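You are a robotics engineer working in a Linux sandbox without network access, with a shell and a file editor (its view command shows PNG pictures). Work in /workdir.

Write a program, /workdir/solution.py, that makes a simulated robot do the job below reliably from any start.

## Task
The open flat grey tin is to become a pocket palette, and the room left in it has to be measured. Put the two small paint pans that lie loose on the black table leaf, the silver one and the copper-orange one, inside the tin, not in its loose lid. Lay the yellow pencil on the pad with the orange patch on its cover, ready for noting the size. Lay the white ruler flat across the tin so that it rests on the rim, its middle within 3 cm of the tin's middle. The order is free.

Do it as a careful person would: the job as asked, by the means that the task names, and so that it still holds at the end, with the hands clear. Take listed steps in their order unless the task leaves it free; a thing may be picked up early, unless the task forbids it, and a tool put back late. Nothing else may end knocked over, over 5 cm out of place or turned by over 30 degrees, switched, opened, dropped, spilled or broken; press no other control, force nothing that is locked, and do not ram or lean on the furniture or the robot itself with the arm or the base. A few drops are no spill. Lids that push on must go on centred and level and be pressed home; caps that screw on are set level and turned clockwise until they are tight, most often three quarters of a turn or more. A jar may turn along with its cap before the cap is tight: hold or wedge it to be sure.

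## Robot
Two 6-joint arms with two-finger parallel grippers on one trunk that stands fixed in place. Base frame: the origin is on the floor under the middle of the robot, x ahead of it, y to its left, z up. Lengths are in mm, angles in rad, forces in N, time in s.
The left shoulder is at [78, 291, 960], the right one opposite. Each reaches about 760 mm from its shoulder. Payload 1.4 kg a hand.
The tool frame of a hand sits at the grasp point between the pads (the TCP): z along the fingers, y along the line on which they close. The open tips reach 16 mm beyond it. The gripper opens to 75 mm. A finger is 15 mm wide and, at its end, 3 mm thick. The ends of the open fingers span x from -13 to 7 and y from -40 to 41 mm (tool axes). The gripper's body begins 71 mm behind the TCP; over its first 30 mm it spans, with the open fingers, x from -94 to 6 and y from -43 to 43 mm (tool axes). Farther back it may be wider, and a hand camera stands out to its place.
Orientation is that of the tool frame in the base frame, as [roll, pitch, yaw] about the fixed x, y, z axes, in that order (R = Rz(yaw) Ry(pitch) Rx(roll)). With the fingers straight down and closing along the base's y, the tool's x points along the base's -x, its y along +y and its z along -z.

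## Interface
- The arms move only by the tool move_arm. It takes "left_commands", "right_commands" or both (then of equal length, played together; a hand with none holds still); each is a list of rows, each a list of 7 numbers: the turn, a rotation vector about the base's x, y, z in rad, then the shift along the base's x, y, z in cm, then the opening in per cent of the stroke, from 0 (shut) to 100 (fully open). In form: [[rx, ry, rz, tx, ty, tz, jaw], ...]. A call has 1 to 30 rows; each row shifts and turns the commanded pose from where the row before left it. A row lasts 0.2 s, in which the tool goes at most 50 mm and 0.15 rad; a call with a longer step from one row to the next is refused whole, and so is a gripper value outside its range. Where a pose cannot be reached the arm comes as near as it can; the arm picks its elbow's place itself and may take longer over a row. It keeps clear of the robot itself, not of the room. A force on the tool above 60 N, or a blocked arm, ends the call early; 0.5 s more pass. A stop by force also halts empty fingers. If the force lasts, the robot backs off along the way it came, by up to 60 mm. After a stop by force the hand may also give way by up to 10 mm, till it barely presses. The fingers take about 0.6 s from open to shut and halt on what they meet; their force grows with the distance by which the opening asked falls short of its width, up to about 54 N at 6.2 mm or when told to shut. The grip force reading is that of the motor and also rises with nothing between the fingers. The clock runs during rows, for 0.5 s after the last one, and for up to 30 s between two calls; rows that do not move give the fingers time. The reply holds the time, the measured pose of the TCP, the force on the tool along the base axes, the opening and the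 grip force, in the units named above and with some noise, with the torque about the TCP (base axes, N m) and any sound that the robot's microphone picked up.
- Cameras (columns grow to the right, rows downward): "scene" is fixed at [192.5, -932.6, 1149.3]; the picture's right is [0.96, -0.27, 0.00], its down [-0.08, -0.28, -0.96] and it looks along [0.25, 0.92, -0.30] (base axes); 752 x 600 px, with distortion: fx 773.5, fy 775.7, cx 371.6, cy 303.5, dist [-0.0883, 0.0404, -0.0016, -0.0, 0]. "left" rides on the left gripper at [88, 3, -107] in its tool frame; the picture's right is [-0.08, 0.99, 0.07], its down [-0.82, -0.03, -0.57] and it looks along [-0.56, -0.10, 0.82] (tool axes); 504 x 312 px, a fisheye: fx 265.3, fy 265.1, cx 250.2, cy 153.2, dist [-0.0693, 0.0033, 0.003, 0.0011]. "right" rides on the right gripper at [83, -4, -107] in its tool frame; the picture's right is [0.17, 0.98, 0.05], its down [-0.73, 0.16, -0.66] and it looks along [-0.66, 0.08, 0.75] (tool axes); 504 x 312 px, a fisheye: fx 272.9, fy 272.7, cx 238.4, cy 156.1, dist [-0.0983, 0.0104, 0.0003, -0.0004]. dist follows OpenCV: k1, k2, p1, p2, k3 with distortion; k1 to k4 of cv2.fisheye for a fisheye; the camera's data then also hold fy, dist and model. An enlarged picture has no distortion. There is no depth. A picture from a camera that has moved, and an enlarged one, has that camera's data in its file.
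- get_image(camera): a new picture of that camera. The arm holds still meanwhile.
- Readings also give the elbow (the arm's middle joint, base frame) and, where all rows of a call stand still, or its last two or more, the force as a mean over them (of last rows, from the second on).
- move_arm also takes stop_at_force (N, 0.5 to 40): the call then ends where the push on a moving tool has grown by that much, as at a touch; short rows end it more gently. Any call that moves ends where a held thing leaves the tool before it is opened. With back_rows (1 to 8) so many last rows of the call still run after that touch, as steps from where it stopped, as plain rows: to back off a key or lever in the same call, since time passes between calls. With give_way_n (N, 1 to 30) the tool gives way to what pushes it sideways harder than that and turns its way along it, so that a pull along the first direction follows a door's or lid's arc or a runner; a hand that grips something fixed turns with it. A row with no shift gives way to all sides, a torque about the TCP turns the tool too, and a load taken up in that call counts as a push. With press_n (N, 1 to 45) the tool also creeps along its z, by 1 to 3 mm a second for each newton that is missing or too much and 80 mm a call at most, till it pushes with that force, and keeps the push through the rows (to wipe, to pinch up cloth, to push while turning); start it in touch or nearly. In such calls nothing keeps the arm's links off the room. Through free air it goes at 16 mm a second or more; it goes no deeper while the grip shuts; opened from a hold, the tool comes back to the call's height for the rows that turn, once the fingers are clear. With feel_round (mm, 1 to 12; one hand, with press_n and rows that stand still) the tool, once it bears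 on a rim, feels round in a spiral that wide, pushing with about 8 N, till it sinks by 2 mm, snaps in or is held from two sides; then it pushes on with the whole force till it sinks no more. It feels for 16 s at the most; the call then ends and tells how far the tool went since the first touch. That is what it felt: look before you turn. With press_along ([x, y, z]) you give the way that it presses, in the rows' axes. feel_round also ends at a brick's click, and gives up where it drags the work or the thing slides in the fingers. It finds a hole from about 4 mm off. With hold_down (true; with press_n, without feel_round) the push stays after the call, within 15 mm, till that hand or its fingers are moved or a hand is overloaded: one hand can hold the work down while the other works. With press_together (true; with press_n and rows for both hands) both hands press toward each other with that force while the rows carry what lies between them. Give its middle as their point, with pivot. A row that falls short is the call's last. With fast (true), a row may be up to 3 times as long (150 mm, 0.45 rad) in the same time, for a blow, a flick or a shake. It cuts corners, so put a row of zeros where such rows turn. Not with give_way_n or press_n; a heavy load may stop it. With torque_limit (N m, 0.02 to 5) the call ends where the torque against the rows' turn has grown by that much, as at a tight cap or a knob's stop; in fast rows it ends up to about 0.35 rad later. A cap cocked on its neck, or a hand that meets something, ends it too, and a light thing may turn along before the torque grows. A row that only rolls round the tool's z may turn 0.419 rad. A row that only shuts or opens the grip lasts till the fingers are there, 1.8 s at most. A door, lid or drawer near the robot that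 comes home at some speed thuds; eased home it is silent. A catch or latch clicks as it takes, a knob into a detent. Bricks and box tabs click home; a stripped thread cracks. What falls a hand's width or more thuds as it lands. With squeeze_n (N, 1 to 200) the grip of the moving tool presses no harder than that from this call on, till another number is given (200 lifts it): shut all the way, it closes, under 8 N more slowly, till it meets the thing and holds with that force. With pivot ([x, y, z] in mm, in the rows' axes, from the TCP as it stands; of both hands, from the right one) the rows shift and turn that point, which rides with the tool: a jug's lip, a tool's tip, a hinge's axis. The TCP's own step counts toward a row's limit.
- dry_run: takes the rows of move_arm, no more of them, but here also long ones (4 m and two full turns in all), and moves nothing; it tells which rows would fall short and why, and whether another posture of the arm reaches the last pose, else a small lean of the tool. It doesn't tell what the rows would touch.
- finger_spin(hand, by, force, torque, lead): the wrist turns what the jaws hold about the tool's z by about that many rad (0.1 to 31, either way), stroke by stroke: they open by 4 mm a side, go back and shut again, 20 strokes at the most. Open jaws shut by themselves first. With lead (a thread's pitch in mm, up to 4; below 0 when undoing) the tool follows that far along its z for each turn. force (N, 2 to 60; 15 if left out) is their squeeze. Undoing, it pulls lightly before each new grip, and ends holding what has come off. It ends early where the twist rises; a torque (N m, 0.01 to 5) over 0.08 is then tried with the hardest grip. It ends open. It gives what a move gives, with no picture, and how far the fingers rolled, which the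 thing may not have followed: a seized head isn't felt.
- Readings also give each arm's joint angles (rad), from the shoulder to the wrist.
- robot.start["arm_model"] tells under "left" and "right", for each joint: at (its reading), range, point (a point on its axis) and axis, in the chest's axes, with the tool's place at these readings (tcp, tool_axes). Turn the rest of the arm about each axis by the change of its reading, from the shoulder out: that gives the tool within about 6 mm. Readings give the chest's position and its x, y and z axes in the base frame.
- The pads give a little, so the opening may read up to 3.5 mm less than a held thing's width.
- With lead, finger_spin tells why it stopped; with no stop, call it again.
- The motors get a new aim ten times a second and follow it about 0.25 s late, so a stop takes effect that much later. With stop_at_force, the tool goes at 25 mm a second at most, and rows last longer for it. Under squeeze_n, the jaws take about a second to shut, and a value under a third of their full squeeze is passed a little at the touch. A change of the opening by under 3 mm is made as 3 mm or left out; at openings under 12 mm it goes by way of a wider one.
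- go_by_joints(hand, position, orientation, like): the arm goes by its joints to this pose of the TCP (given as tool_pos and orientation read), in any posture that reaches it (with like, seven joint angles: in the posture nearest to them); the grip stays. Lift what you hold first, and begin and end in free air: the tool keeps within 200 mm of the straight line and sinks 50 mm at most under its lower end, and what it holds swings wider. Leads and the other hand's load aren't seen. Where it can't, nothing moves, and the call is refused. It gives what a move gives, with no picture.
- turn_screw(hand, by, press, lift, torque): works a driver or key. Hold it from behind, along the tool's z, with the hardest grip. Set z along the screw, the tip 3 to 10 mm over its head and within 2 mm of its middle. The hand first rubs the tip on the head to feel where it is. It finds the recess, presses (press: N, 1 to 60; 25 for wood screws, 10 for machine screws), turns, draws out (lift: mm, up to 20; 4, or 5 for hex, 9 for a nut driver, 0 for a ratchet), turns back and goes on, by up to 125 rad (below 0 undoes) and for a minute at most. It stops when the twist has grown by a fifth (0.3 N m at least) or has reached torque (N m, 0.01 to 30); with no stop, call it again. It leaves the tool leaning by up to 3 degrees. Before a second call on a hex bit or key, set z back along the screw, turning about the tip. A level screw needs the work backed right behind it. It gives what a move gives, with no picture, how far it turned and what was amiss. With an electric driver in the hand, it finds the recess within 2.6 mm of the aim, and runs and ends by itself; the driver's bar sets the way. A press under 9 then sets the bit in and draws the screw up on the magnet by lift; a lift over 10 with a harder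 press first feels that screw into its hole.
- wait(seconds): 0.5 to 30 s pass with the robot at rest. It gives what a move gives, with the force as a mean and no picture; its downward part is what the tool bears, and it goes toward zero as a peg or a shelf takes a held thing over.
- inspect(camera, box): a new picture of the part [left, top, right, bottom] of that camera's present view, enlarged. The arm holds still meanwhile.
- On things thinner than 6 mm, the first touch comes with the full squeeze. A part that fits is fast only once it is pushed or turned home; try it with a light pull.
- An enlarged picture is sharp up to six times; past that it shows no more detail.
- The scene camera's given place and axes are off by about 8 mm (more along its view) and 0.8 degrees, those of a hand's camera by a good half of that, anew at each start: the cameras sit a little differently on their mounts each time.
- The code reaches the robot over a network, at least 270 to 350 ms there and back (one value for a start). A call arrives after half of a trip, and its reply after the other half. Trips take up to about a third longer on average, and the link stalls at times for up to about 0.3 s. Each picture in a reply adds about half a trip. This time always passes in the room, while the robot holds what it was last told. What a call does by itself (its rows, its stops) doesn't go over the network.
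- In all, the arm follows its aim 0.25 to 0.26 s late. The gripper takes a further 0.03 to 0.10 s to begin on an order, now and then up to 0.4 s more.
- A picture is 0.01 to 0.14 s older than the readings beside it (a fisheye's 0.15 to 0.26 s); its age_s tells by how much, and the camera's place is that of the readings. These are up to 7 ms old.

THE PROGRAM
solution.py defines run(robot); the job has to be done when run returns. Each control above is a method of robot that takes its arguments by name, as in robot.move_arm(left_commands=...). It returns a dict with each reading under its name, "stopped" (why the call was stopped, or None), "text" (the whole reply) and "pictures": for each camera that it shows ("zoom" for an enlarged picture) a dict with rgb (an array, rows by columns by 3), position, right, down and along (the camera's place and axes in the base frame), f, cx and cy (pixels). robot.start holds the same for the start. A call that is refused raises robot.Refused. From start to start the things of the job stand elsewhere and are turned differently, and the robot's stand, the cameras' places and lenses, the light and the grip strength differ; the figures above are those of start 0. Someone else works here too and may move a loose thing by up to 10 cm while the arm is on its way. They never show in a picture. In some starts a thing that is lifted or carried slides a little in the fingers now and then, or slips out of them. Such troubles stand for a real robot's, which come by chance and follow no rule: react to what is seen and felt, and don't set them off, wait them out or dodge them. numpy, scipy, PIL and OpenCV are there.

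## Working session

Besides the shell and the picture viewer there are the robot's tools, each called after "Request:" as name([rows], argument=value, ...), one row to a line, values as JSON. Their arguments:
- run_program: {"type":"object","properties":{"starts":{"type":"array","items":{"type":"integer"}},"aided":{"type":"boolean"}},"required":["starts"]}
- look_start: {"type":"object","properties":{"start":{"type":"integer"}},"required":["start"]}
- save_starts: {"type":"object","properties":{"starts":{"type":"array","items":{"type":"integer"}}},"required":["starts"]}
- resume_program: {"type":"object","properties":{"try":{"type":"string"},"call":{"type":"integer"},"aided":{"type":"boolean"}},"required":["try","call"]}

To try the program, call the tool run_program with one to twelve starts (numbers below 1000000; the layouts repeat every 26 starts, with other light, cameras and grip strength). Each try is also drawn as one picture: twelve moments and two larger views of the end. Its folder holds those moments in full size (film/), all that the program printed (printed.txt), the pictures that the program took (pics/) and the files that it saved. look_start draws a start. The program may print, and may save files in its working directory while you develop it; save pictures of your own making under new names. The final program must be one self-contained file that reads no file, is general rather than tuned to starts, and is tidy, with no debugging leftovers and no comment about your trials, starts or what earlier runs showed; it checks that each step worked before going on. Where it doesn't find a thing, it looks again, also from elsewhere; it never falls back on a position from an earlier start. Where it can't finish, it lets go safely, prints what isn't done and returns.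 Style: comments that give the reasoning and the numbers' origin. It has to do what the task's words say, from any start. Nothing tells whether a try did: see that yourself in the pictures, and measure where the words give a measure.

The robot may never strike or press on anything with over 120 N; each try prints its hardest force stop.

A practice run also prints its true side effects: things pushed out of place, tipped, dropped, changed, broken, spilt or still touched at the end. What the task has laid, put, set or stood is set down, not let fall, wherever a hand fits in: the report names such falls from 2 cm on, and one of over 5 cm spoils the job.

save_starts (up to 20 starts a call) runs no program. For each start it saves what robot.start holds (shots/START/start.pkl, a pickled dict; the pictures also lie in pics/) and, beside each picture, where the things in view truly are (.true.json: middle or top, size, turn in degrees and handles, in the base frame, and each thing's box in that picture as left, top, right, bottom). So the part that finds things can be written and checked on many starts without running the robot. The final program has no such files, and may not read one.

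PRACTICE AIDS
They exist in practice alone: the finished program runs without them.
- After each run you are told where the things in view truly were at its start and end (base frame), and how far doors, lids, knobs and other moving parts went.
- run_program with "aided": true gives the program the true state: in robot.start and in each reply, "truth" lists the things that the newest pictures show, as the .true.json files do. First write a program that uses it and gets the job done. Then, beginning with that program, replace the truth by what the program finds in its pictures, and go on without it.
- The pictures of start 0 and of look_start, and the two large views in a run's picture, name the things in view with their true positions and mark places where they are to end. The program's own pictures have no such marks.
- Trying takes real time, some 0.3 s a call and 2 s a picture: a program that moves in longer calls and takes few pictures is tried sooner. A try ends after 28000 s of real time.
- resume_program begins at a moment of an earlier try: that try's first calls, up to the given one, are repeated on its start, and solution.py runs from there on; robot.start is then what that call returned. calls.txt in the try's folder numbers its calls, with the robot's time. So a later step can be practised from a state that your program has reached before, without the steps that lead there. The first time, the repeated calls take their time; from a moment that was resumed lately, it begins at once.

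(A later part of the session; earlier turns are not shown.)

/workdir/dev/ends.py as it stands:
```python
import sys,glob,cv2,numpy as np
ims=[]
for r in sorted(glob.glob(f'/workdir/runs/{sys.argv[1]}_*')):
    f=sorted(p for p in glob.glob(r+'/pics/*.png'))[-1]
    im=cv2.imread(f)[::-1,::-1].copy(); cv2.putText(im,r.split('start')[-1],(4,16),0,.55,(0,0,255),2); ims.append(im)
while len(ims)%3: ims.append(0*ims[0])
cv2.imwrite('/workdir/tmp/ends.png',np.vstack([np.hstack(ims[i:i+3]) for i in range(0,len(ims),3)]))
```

Request:
run_program(starts=[437863,613520,905761,52002,795993,426956,90969,269859,195500,636097,801848,422745])

```text
start 437863: the program ran to its end; ended at 233 s after 106 calls; force stops 0; side effects: none; picture: runs/020_start437863/film.png
truly, at the start (base frame, mm): metallic silver paint pan middle [344.0, -25.0, 779.0], turned -155.0 degrees; grey flat tin top [493.0, 119.0, 776.0], turned -72.0 degrees; metallic copper paint pan middle [424.0, -5.0, 779.0], turned -145.0 degrees; pencil middle [521.0, -143.0, 777.0], turned -112.0 degrees; hot pressed pocket pad middle [400.0, -170.0, 779.0]; white ruler middle [426.0, 346.0, 774.0], turned 3.0 degrees; grey flat tin middle [493.0, 119.0, 781.0], turned -72.0 degrees; eraser middle [640.0, 92.0, 779.0], turned 17.0 degrees; grey flat tin lid middle [679.0, 189.0, 777.0], turned -77.0 degrees; sponge middle [658.0, 377.0, 788.0]; water glass middle [626.0, -213.0, 819.0], turned -68.0 degrees
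truly, at the end (base frame, mm): metallic silver paint pan middle [472.0, 111.0, 783.0], turned -162.0 degrees; grey flat tin top [493.0, 119.0, 776.0], turned -72.0 degrees; metallic copper paint pan middle [520.0, 124.0, 783.0], turned -162.0 degrees; pencil middle [402.0, -172.0, 788.0], turned 134.0 degrees; hot pressed pocket pad middle [400.0, -170.0, 779.0]; white ruler middle [494.0, 119.0, 791.0], turned -61.0 degrees; grey flat tin middle [493.0, 119.0, 781.0], turned -72.0 degrees; sponge middle [658.0, 377.0, 788.0]; water glass middle [626.0, -213.0, 819.0], turned -68.0 degrees
truly, parts that move: lid stay turns from 0 (shut) to 145 (open) degrees: 145 at the start, 145 to 145 on the way, 145 at the end; lid stay turns from 0 (shut) to 145 (open) degrees: 145 at the start, 145 to 145 on the way, 145 at the end; lid stay turns from 0 (shut) to 145 (open) degrees: 145 at the start, 145 to 145 on the way, 145 at the end

start 613520: the program ran to its end; ended at 262 s after 113 calls; force stops 0; side effects: none; picture: runs/020_start613520/film.png
truly, at the start (base frame, mm): metallic silver paint pan middle [364.0, -82.0, 777.0], turned -133.0 degrees; grey flat tin top [500.0, 47.0, 774.0], turned 145.0 degrees; metallic copper paint pan middle [369.0, 172.0, 777.0], turned -140.0 degrees; pencil middle [449.0, -352.0, 775.0], turned 42.0 degrees; hot pressed pocket pad middle [485.0, -94.0, 777.0]; white ruler middle [635.0, 258.0, 773.0], turned 3.0 degrees; grey flat tin middle [500.0, 47.0, 780.0], turned 145.0 degrees; eraser middle [668.0, 82.0, 777.0], turned -43.0 degrees; pencil drawing block middle [662.0, -45.0, 775.0], turned -89.0 degrees; water glass middle [690.0, -214.0, 817.0], turned -76.0 degrees
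truly, at the end (base frame, mm): metallic silver paint pan middle [490.0, 27.0, 781.0], turned -125.0 degrees; grey flat tin top [500.0, 47.0, 774.0], turned 145.0 degrees; metallic copper paint pan middle [516.0, 67.0, 781.0], turned -125.0 degrees; pencil middle [470.0, -94.0, 786.0], turned -1.0 degrees; hot pressed pocket pad middle [484.0, -94.0, 777.0]; white ruler middle [503.0, 46.0, 790.0], turned -34.0 degrees; grey flat tin middle [500.0, 47.0, 780.0], turned 145.0 degrees
truly, parts that move: lid stay turns from 0 (shut) to 145 (open) degrees: 145 at the start, 145 to 145 on the way, 145 at the end; snap hook gate turns from 0 (shut) to 28 (open) degrees: -0 at the start, -0 to -0 on the way, -0 at the end; lid stay turns from 0 (shut) to 145 (open) degrees: 145 at the start, 145 to 145 on the way, 145 at the end; lid stay turns from 0 (shut) to 145 (open) degrees: 145 at the start, 145 to 145 on the way, 145 at the end; third elastic loop slides from 0 (shut) to 5 (open) mm: -0 at the start, -0 to -0 on the way, -0 at the end; maroon pencil case hasp turns from 0 (shut) to 120 (open) degrees: -0 at the start, -0 to -0 on the way, -0 at the end; mister pump button slides from 0 (shut) to 6 (open) mm: -0 at the start, -0 to -0 on the way, -0 at the end
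Setback: the pencil did not show where expected.

start 905761: the program ran to its end; ended at 259 s after 112 calls; force stops 0; side effects: none; picture: runs/020_start905761/film.png
truly, at the start (base frame, mm): metallic silver paint pan middle [394.0, -83.0, 786.0], turned 145.0 degrees; grey flat tin top [452.0, 17.0, 783.0], turned 72.0 degrees; metallic copper paint pan middle [491.0, 148.0, 786.0], turned -100.0 degrees; pencil middle [430.0, -413.0, 784.0], turned -85.0 degrees; hot pressed pocket pad middle [509.0, -159.0, 786.0]; white ruler middle [638.0, 223.0, 781.0], turned 11.0 degrees; grey flat tin middle [452.0, 17.0, 788.0], turned 72.0 degrees; pencil drawing block middle [687.0, -97.0, 784.0], turned -87.0 degrees; water glass middle [713.0, -244.0, 826.0], turned -71.0 degrees; eraser middle [690.0, 37.0, 785.0], turned -30.0 degrees; grey flat tin lid middle [731.0, 125.0, 784.0], turned -97.0 degrees
truly, at the end (base frame, mm): metallic silver paint pan middle [476.0, 10.0, 790.0], turned 163.0 degrees; grey flat tin top [456.0, 15.0, 783.0], turned 72.0 degrees; metallic copper paint pan middle [427.0, 24.0, 790.0], turned -32.0 degrees; pencil middle [504.0, -165.0, 795.0], turned 53.0 degrees; hot pressed pocket pad middle [509.0, -159.0, 786.0]; white ruler middle [457.0, 17.0, 798.0], turned 53.0 degrees; grey flat tin middle [456.0, 15.0, 788.0], turned 72.0 degrees; sponge middle [677.0, 351.0, 795.0]
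truly, parts that move: lid stay turns from 0 (shut) to 145 (open) degrees: 145 at the start, 145 to 145 on the way, 145 at the end; lid stay turns from 0 (shut) to 145 (open) degrees: 145 at the start, 145 to 145 on the way, 145 at the end; lid stay turns from 0 (shut) to 145 (open) degrees: 145 at the start, 145 to 145 on the way, 145 at the end; mister pump button slides from 0 (shut) to 6 (open) mm: -0 at the start, -0 to -0 on the way, -0 at the end

start 52002: the program ran to its end; ended at 250 s after 107 calls; force stops 0; side effects: none; picture: runs/020_start52002/film.png
truly, at the start (base frame, mm): metallic silver paint pan middle [520.0, -4.0, 787.0], turned -126.0 degrees; grey flat tin top [638.0, 136.0, 784.0], turned -89.0 degrees; metallic copper paint pan middle [554.0, 280.0, 787.0], turned -38.0 degrees; pencil middle [678.0, -210.0, 785.0], turned 31.0 degrees; hot pressed pocket pad middle [649.0, -48.0, 787.0]; white ruler middle [768.0, 333.0, 783.0], turned -2.0 degrees; grey flat tin middle [638.0, 136.0, 790.0], turned -89.0 degrees
truly, at the end (base frame, mm): metallic silver paint pan middle [611.0, 134.0, 791.0], turned -89.0 degrees; grey flat tin top [638.0, 136.0, 784.0], turned -89.0 degrees; metallic copper paint pan middle [665.0, 139.0, 791.0], turned -89.0 degrees; pencil middle [640.0, -50.0, 796.0], turned 16.0 degrees; hot pressed pocket pad middle [650.0, -47.0, 787.0]; white ruler middle [640.0, 135.0, 800.0], turned -70.0 degrees; grey flat tin middle [638.0, 136.0, 790.0], turned -89.0 degrees
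truly, parts that move: lid stay turns from 0 (shut) to 145 (open) degrees: 145 at the start, 145 to 145 on the way, 145 at the end; lid stay turns from 0 (shut) to 145 (open) degrees: 145 at the start, 145 to 145 on the way, 145 at the end; first elastic loop slides from 0 (shut) to 5 (open) mm: -0 at the start, -0 to -0 on the way, -0 at the end; lid stay turns from 0 (shut) to 145 (open) degrees: 145 at the start, 145 to 145 on the way, 145 at the end; mister pump button slides from 0 (shut) to 6 (open) mm: -0 at the start, -0 to -0 on the way, -0 at the end

start 795993: the program ran to its end; ended at 313 s after 131 calls; force stops 0; side effects: none; picture: runs/020_start795993/film.png
truly, at the start (base frame, mm): metallic silver paint pan middle [562.0, -42.0, 791.0], turned -7.0 degrees; grey flat tin top [649.0, 19.0, 788.0], turned -4.0 degrees; metallic copper paint pan middle [530.0, 131.0, 791.0], turned 3.0 degrees; pencil middle [669.0, -302.0, 788.0], turned 70.0 degrees; hot pressed pocket pad middle [677.0, -129.0, 791.0]; white ruler middle [563.0, 228.0, 786.0], turned 6.0 degrees; grey flat tin middle [649.0, 19.0, 793.0], turned -4.0 degrees
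truly, at the end (base frame, mm): metallic silver paint pan middle [650.0, 45.0, 795.0], turned 86.0 degrees; grey flat tin top [649.0, 18.0, 788.0], turned -4.0 degrees; metallic copper paint pan middle [652.0, -2.0, 795.0], turned 71.0 degrees; pencil middle [672.0, -128.0, 799.0], turned 28.0 degrees; hot pressed pocket pad middle [677.0, -129.0, 791.0]; white ruler middle [646.0, 21.0, 803.0], turned -24.0 degrees; grey flat tin middle [649.0, 18.0, 793.0], turned -4.0 degrees
truly, parts that move: lid stay turns from 0 (shut) to 145 (open) degrees: 145 at the start, 145 to 145 on the way, 145 at the end; lid stay turns from 0 (shut) to 145 (open) degrees: 145 at the start, 145 to 145 on the way, 145 at the end; lid stay turns from 0 (shut) to 145 (open) degrees: 145 at the start, 145 to 145 on the way, 145 at the end; first elastic loop slides from 0 (shut) to 5 (open) mm: -0 at the start, -0 to -0 on the way, -0 at the end; second elastic loop slides from 0 (shut) to 5 (open) mm: -0 at the start, -0 to -0 on the way, -0 at the end
Setback: the copper pan did not show where expected.
Setback: a move ended early (stopped in row 9 (left hand): the held thing left the tool; the commanded pose is now the measured one).

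start 426956: the program ran to its end; ended at 263 s after 114 calls; force stops 0; side effects: none; picture: runs/020_start426956/film.png
truly, at the start (base frame, mm): metallic silver paint pan middle [483.0, 118.0, 790.0], turned -168.0 degrees; grey flat tin top [640.0, 160.0, 787.0], turned 124.0 degrees; metallic copper paint pan middle [592.0, 14.0, 790.0], turned 23.0 degrees; pencil middle [670.0, -260.0, 788.0], turned 132.0 degrees; hot pressed pocket pad middle [639.0, -86.0, 790.0]; white ruler middle [661.0, 289.0, 786.0], turned 11.0 degrees; grey flat tin middle [640.0, 160.0, 793.0], turned 124.0 degrees
truly, at the end (base frame, mm): metallic silver paint pan middle [618.0, 143.0, 794.0], turned -146.0 degrees; grey flat tin top [641.0, 160.0, 787.0], turned 124.0 degrees; metallic copper paint pan middle [664.0, 174.0, 794.0], turned 79.0 degrees; pencil middle [632.0, -86.0, 799.0], turned 179.0 degrees; hot pressed pocket pad middle [639.0, -86.0, 790.0]; white ruler middle [642.0, 164.0, 803.0], turned -36.0 degrees; grey flat tin middle [641.0, 160.0, 793.0], turned 124.0 degrees
truly, parts that move: mister pump button slides from 0 (shut) to 6 (open) mm: -0 at the start, -0 to -0 on the way, -0 at the end; lid stay turns from 0 (shut) to 145 (open) degrees: 145 at the start, 145 to 145 on the way, 145 at the end; lid stay turns from 0 (shut) to 145 (open) degrees: 145 at the start, 145 to 145 on the way, 145 at the end; lid stay turns from 0 (shut) to 145 (open) degrees: 145 at the start, 145 to 145 on the way, 145 at the end
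Setback: the silver pan did not show where expected.

start 90969: the program ran to its end; ended at 324 s after 134 calls; force stops 0; side effects: none; picture: runs/020_start90969/film.png
truly, at the start (base frame, mm): metallic silver paint pan middle [527.0, -71.0, 789.0], turned 54.0 degrees; grey flat tin top [664.0, 210.0, 786.0], turned -61.0 degrees; metallic copper paint pan middle [575.0, 62.0, 789.0], turned -27.0 degrees; pencil middle [643.0, -335.0, 787.0], turned -149.0 degrees; hot pressed pocket pad middle [650.0, -66.0, 789.0]; white ruler middle [595.0, 381.0, 785.0], turned 0.0 degrees; grey flat tin middle [664.0, 210.0, 792.0], turned -61.0 degrees
truly, at the end (base frame, mm): metallic silver paint pan middle [653.0, 196.0, 793.0], turned 43.0 degrees; grey flat tin top [678.0, 208.0, 786.0], turned -62.0 degrees; metallic copper paint pan middle [694.0, 218.0, 793.0], turned 58.0 degrees; pencil middle [640.0, -67.0, 798.0], turned -151.0 degrees; hot pressed pocket pad middle [650.0, -66.0, 789.0]; white ruler middle [679.0, 210.0, 802.0], turned -11.0 degrees; grey flat tin middle [678.0, 208.0, 792.0], turned -62.0 degrees
truly, parts that move: mister pump button slides from 0 (shut) to 6 (open) mm: -0 at the start, -0 to -0 on the way, -0 at the end; lid stay turns from 0 (shut) to 145 (open) degrees: 145 at the start, 145 to 145 on the way, 145 at the end; lid stay turns from 0 (shut) to 145 (open) degrees: 145 at the start, 145 to 145 on the way, 145 at the end; lower elastic cord slides from 0 (shut) to 3 (open) mm: -0 at the start, -0 to -0 on the way, -0 at the end; fifth elastic loop slides from 0 (shut) to 5 (open) mm: -0 at the start, -0 to -0 on the way, -0 at the end; third elastic loop slides from 0 (shut) to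 5 (open) mm: -0 at the start, -0 to -0 on the way, -0 at the end; fourth elastic loop slides from 0 (shut) to 5 (open) mm: -0 at the start, -0 to -0 on the way, -0 at the end; lid stay turns from 0 (shut) to 145 (open) degrees: 145 at the start, 145 to 145 on the way, 145 at the end
Setback: a move ended early (stopped in row 11 (left hand): the held thing left the tool; the commanded pose is now the measured one).
Setback: the copper pan did not show where expected.

start 269859: the program ran to its end; ended at 250 s after 110 calls; force stops 0; side effects: none; picture: runs/020_start269859/film.png
truly, at the start (base frame, mm): metallic silver paint pan middle [395.0, 55.0, 783.0], turned 167.0 degrees; grey flat tin top [513.0, 168.0, 780.0], turned -146.0 degrees; metallic copper paint pan middle [378.0, 203.0, 783.0], turned -23.0 degrees; pencil middle [391.0, -320.0, 781.0], turned -70.0 degrees; hot pressed pocket pad middle [408.0, -84.0, 783.0]; white ruler middle [489.0, 403.0, 778.0], turned -15.0 degrees; grey flat tin middle [513.0, 168.0, 785.0], turned -146.0 degrees; water glass middle [625.0, -155.0, 823.0], turned -106.0 degrees; grey flat tin lid middle [704.0, 226.0, 781.0], turned -124.0 degrees; eraser middle [697.0, 132.0, 783.0], turned -24.0 degrees; sponge middle [684.0, 403.0, 792.0]; pencil drawing block middle [679.0, -1.0, 781.0], turned -86.0 degrees
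truly, at the end (base frame, mm): metallic silver paint pan middle [501.0, 185.0, 787.0], turned -56.0 degrees; grey flat tin top [513.0, 167.0, 780.0], turned -146.0 degrees; metallic copper paint pan middle [528.0, 146.0, 787.0], turned 124.0 degrees; pencil middle [401.0, -72.0, 792.0], turned -56.0 degrees; hot pressed pocket pad middle [408.0, -84.0, 783.0]; white ruler middle [512.0, 170.0, 795.0], turned 34.0 degrees; grey flat tin middle [513.0, 167.0, 785.0], turned -146.0 degrees; sponge middle [684.0, 403.0, 792.0]; water glass middle [625.0, -155.0, 823.0], turned -106.0 degrees
truly, parts that move: lid stay turns from 0 (shut) to 145 (open) degrees: 145 at the start, 145 to 145 on the way, 145 at the end; lid stay turns from 0 (shut) to 145 (open) degrees: 145 at the start, 145 to 145 on the way, 145 at the end; lid stay turns from 0 (shut) to 145 (open) degrees: 145 at the start, 145 to 145 on the way, 145 at the end; lower elastic cord slides from 0 (shut) to 3 (open) mm: -0 at the start, -0 to -0 on the way, -0 at the end

start 195500: the program ran to its end; ended at 249 s after 107 calls; force stops 0; side effects: none; picture: runs/020_start195500/film.png
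truly, at the start (base frame, mm): metallic silver paint pan middle [515.0, 10.0, 788.0], turned 61.0 degrees; grey flat tin top [648.0, 38.0, 785.0], turned -78.0 degrees; metallic copper paint pan middle [515.0, 150.0, 788.0], turned -34.0 degrees; pencil middle [584.0, -313.0, 786.0], turned -18.0 degrees; hot pressed pocket pad middle [519.0, -156.0, 788.0]; white ruler middle [678.0, 303.0, 784.0], turned -14.0 degrees; grey flat tin middle [648.0, 38.0, 791.0], turned -78.0 degrees
truly, at the end (base frame, mm): metallic silver paint pan middle [625.0, 30.0, 792.0], turned 42.0 degrees; grey flat tin top [649.0, 34.0, 785.0], turned -78.0 degrees; metallic copper paint pan middle [677.0, 40.0, 792.0], turned -138.0 degrees; pencil middle [526.0, -165.0, 798.0], turned -47.0 degrees; hot pressed pocket pad middle [519.0, -156.0, 788.0]; white ruler middle [649.0, 36.0, 801.0], turned -38.0 degrees; grey flat tin middle [649.0, 34.0, 791.0], turned -78.0 degrees
truly, parts that move: lid stay turns from 0 (shut) to 145 (open) degrees: 145 at the start, 145 to 145 on the way, 145 at the end; lid stay turns from 0 (shut) to 145 (open) degrees: 145 at the start, 145 to 145 on the way, 145 at the end; lid stay turns from 0 (shut) to 145 (open) degrees: 145 at the start, 145 to 145 on the way, 145 at the end

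start 636097: the program ran to its end; ended at 273 s after 117 calls; force stops 0; side effects: none; picture: runs/020_start636097/film.png
truly, at the start (base frame, mm): metallic silver paint pan middle [313.0, -123.0, 777.0], turned 79.0 degrees; grey flat tin top [473.0, 72.0, 774.0], turned -97.0 degrees; metallic copper paint pan middle [298.0, 41.0, 777.0], turned 175.0 degrees; pencil middle [383.0, -315.0, 775.0], turned 4.0 degrees; hot pressed pocket pad middle [420.0, -212.0, 777.0]; white ruler middle [536.0, 256.0, 772.0], turned 6.0 degrees; grey flat tin middle [473.0, 72.0, 779.0], turned -97.0 degrees; pencil drawing block middle [612.0, -96.0, 775.0], turned -86.0 degrees; eraser middle [627.0, 33.0, 777.0], turned -37.0 degrees; water glass middle [630.0, -253.0, 817.0], turned -141.0 degrees
truly, at the end (base frame, mm): metallic silver paint pan middle [452.0, 75.0, 781.0], turned -7.0 degrees; grey flat tin top [474.0, 72.0, 774.0], turned -97.0 degrees; metallic copper paint pan middle [496.0, 70.0, 781.0], turned -172.0 degrees; pencil middle [404.0, -212.0, 785.0], turned 1.0 degrees; hot pressed pocket pad middle [420.0, -212.0, 777.0]; white ruler middle [476.0, 76.0, 789.0], turned -87.0 degrees; grey flat tin middle [474.0, 72.0, 779.0], turned -97.0 degrees; sponge middle [594.0, 327.0, 786.0]; water glass middle [630.0, -253.0, 817.0], turned -141.0 degrees; wooden sketch box middle [660.0, -453.0, 794.0], turned -90.0 degrees; lid stay middle [719.0, -376.0, 845.0], turned to 145.0 degrees (shut 0.0, open 145.0)
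truly, parts that move: lid stay turns from 0 (shut) to 145 (open) degrees: 145 at the start, 145 to 145 on the way, 145 at the end; lid stay turns from 0 (shut) to 145 (open) degrees: 145 at the start, 145 to 145 on the way, 145 at the end; lid stay turns from 0 (shut) to 145 (open) degrees: 145 at the start, 145 to 145 on the way, 145 at the end; second elastic loop slides from 0 (shut) to 5 (open) mm: -0 at the start, -0 to -0 on the way, -0 at the end; mister pump button slides from 0 (shut) to 6 (open) mm: -0 at the start, -0 to -0 on the way, -0 at the end
Setback: the silver pan did not show where expected.

start 801848: the program ran to its end; ended at 240 s after 106 calls; force stops 0; side effects: none; picture: runs/020_start801848/film.png
truly, at the start (base frame, mm): metallic silver paint pan middle [465.0, 113.0, 779.0], turned -71.0 degrees; grey flat tin top [505.0, -5.0, 776.0], turned -97.0 degrees; metallic copper paint pan middle [368.0, -44.0, 779.0], turned 18.0 degrees; pencil middle [384.0, -298.0, 777.0], turned -177.0 degrees; hot pressed pocket pad middle [457.0, -177.0, 779.0]; white ruler middle [602.0, 195.0, 775.0], turned -12.0 degrees; grey flat tin middle [505.0, -5.0, 782.0], turned -97.0 degrees; pencil drawing block middle [643.0, -142.0, 777.0], turned -92.0 degrees; eraser middle [663.0, -8.0, 779.0], turned -14.0 degrees; water glass middle [675.0, -317.0, 819.0], turned -85.0 degrees; grey flat tin lid middle [706.0, 72.0, 777.0], turned -126.0 degrees
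truly, at the end (base frame, mm): metallic silver paint pan middle [478.0, -1.0, 783.0], turned -22.0 degrees; grey flat tin top [505.0, -5.0, 776.0], turned -97.0 degrees; metallic copper paint pan middle [526.0, -7.0, 783.0], turned -52.0 degrees; pencil middle [461.0, -179.0, 788.0], turned 177.0 degrees; hot pressed pocket pad middle [457.0, -177.0, 779.0]; white ruler middle [503.0, -5.0, 792.0], turned -67.0 degrees; grey flat tin middle [505.0, -5.0, 782.0], turned -97.0 degrees; wooden sketch box middle [652.0, -502.0, 797.0], turned -96.0 degrees; water glass middle [675.0, -317.0, 819.0], turned -85.0 degrees
truly, parts that move: lid stay turns from 0 (shut) to 145 (open) degrees: 145 at the start, 145 to 145 on the way, 145 at the end; lid stay turns from 0 (shut) to 145 (open) degrees: 145 at the start, 145 to 145 on the way, 145 at the end; lid stay turns from 0 (shut) to 145 (open) degrees: 145 at the start, 145 to 145 on the way, 145 at the end; second elastic loop slides from 0 (shut) to 5 (open) mm: -0 at the start, -0 to -0 on the way, -0 at the end; mister pump button slides from 0 (shut) to 6 (open) mm: -0 at the start, -0 to -0 on the way, -0 at the end

start 422745: the program ran to its end; ended at 290 s after 118 calls; force stops 0; side effects: none; picture: runs/020_start422745/film.png
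truly, at the start (base frame, mm): metallic silver paint pan middle [386.0, -158.0, 784.0], turned 29.0 degrees; grey flat tin top [490.0, 41.0, 781.0], turned -74.0 degrees; metallic copper paint pan middle [376.0, -16.0, 784.0], turned -164.0 degrees; pencil middle [513.0, -304.0, 782.0], turned -56.0 degrees; hot pressed pocket pad middle [543.0, -95.0, 784.0]; white ruler middle [638.0, 227.0, 780.0], turned 9.0 degrees; grey flat tin middle [490.0, 41.0, 787.0], turned -74.0 degrees; pencil drawing block middle [693.0, -80.0, 782.0], turned -85.0 degrees; water glass middle [731.0, -239.0, 824.0], turned -75.0 degrees; eraser middle [702.0, 45.0, 784.0], turned 31.0 degrees
truly, at the end (base frame, mm): metallic silver paint pan middle [465.0, 32.0, 788.0], turned -164.0 degrees; grey flat tin top [489.0, 41.0, 781.0], turned -74.0 degrees; metallic copper paint pan middle [510.0, 47.0, 788.0], turned -73.0 degrees; pencil middle [528.0, -98.0, 793.0], turned 1.0 degrees; hot pressed pocket pad middle [543.0, -95.0, 784.0]; white ruler middle [489.0, 43.0, 797.0], turned -44.0 degrees; grey flat tin middle [489.0, 41.0, 787.0], turned -74.0 degrees
truly, parts that move: lid stay turns from 0 (shut) to 145 (open) degrees: 145 at the start, 145 to 145 on the way, 145 at the end; lid stay turns from 0 (shut) to 145 (open) degrees: 145 at the start, 145 to 145 on the way, 145 at the end; lid stay turns from 0 (shut) to 145 (open) degrees: 145 at the start, 145 to 145 on the way, 145 at the end; lower elastic cord slides from 0 (shut) to 3 (open) mm: -0 at the start, -0 to -0 on the way, -0 at the end; first elastic loop slides from 0 (shut) to 5 (open) mm: -0 at the start, -0 to -0 on the way, -0 at the end; second elastic loop slides from 0 (shut) to 5 (open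) mm: -0 at the start, -0 to -0 on the way, -0 at the end; mister pump button slides from 0 (shut) to 6 (open) mm: -0 at the start, -0 to -0 on the way, -0 at the end
Setback: the copper pan did not show where expected.
```

```bash
cd /workdir && cp solution.py tmp/final_020.py && python dev/ends.py 020 && ls runs/020_start90969/pics/*.png | xargs -n1 basename | tr '\n' ' ' && cat > dev/seq.py <<'E'
import sys,glob,cv2,numpy as np
ims=[]
for a in sys.argv[1:]:
    r,i,j=a.split(':')
    for f in sorted(glob.glob(f'/workdir/runs/{r}/pics/*.png'))[int(i):int(j)]:
        im=cv2.imread(f)[::-1,::-1][10:290,100:410].copy(); cv2.putText(im,r.split('start')[-1]+' '+f.split('/')[-1],(4,16),0,.5,(0,0,255),2); ims.append(im)
while len(ims)%5: ims.append(0*ims[0])
cv2.imwrite('/workdir/tmp/seq.png',np.vstack([np.hstack(ims[i:i+5]) for i in range(0,len(ims),5)]))
E
python dev/seq.py 020_start90969:18:28 020_start795993:23:38
```

```text
000_left.png 000_right.png 000_scene.png 004_left.png 005_right.png 008_left.png 009_right.png 010_scene.png 012_left.png 014_right.png 016_left.png 017_right.png 020_left.png 021_right.png 024_left.png 025_right.png 028_left.png 029_right.png 034_left.png 036_left.png 043_left.png 046_left.png 054_left.png 057_left.png 059_left.png 066_left.png 070_left.png 072_left.png 075_left.png 079_right.png 081_right.png 085_left.png 088_left.png 090_left.png 093_left.png 095_left.png 102_left.png 105_left.png 112_left.png 116_right.png 118_right.png 125_right.png 127_right.png 134_right.png 138_left.png 140_left.png 148_left.png 150_left.png 157_left.png 161_right.png 164_left.png 
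```

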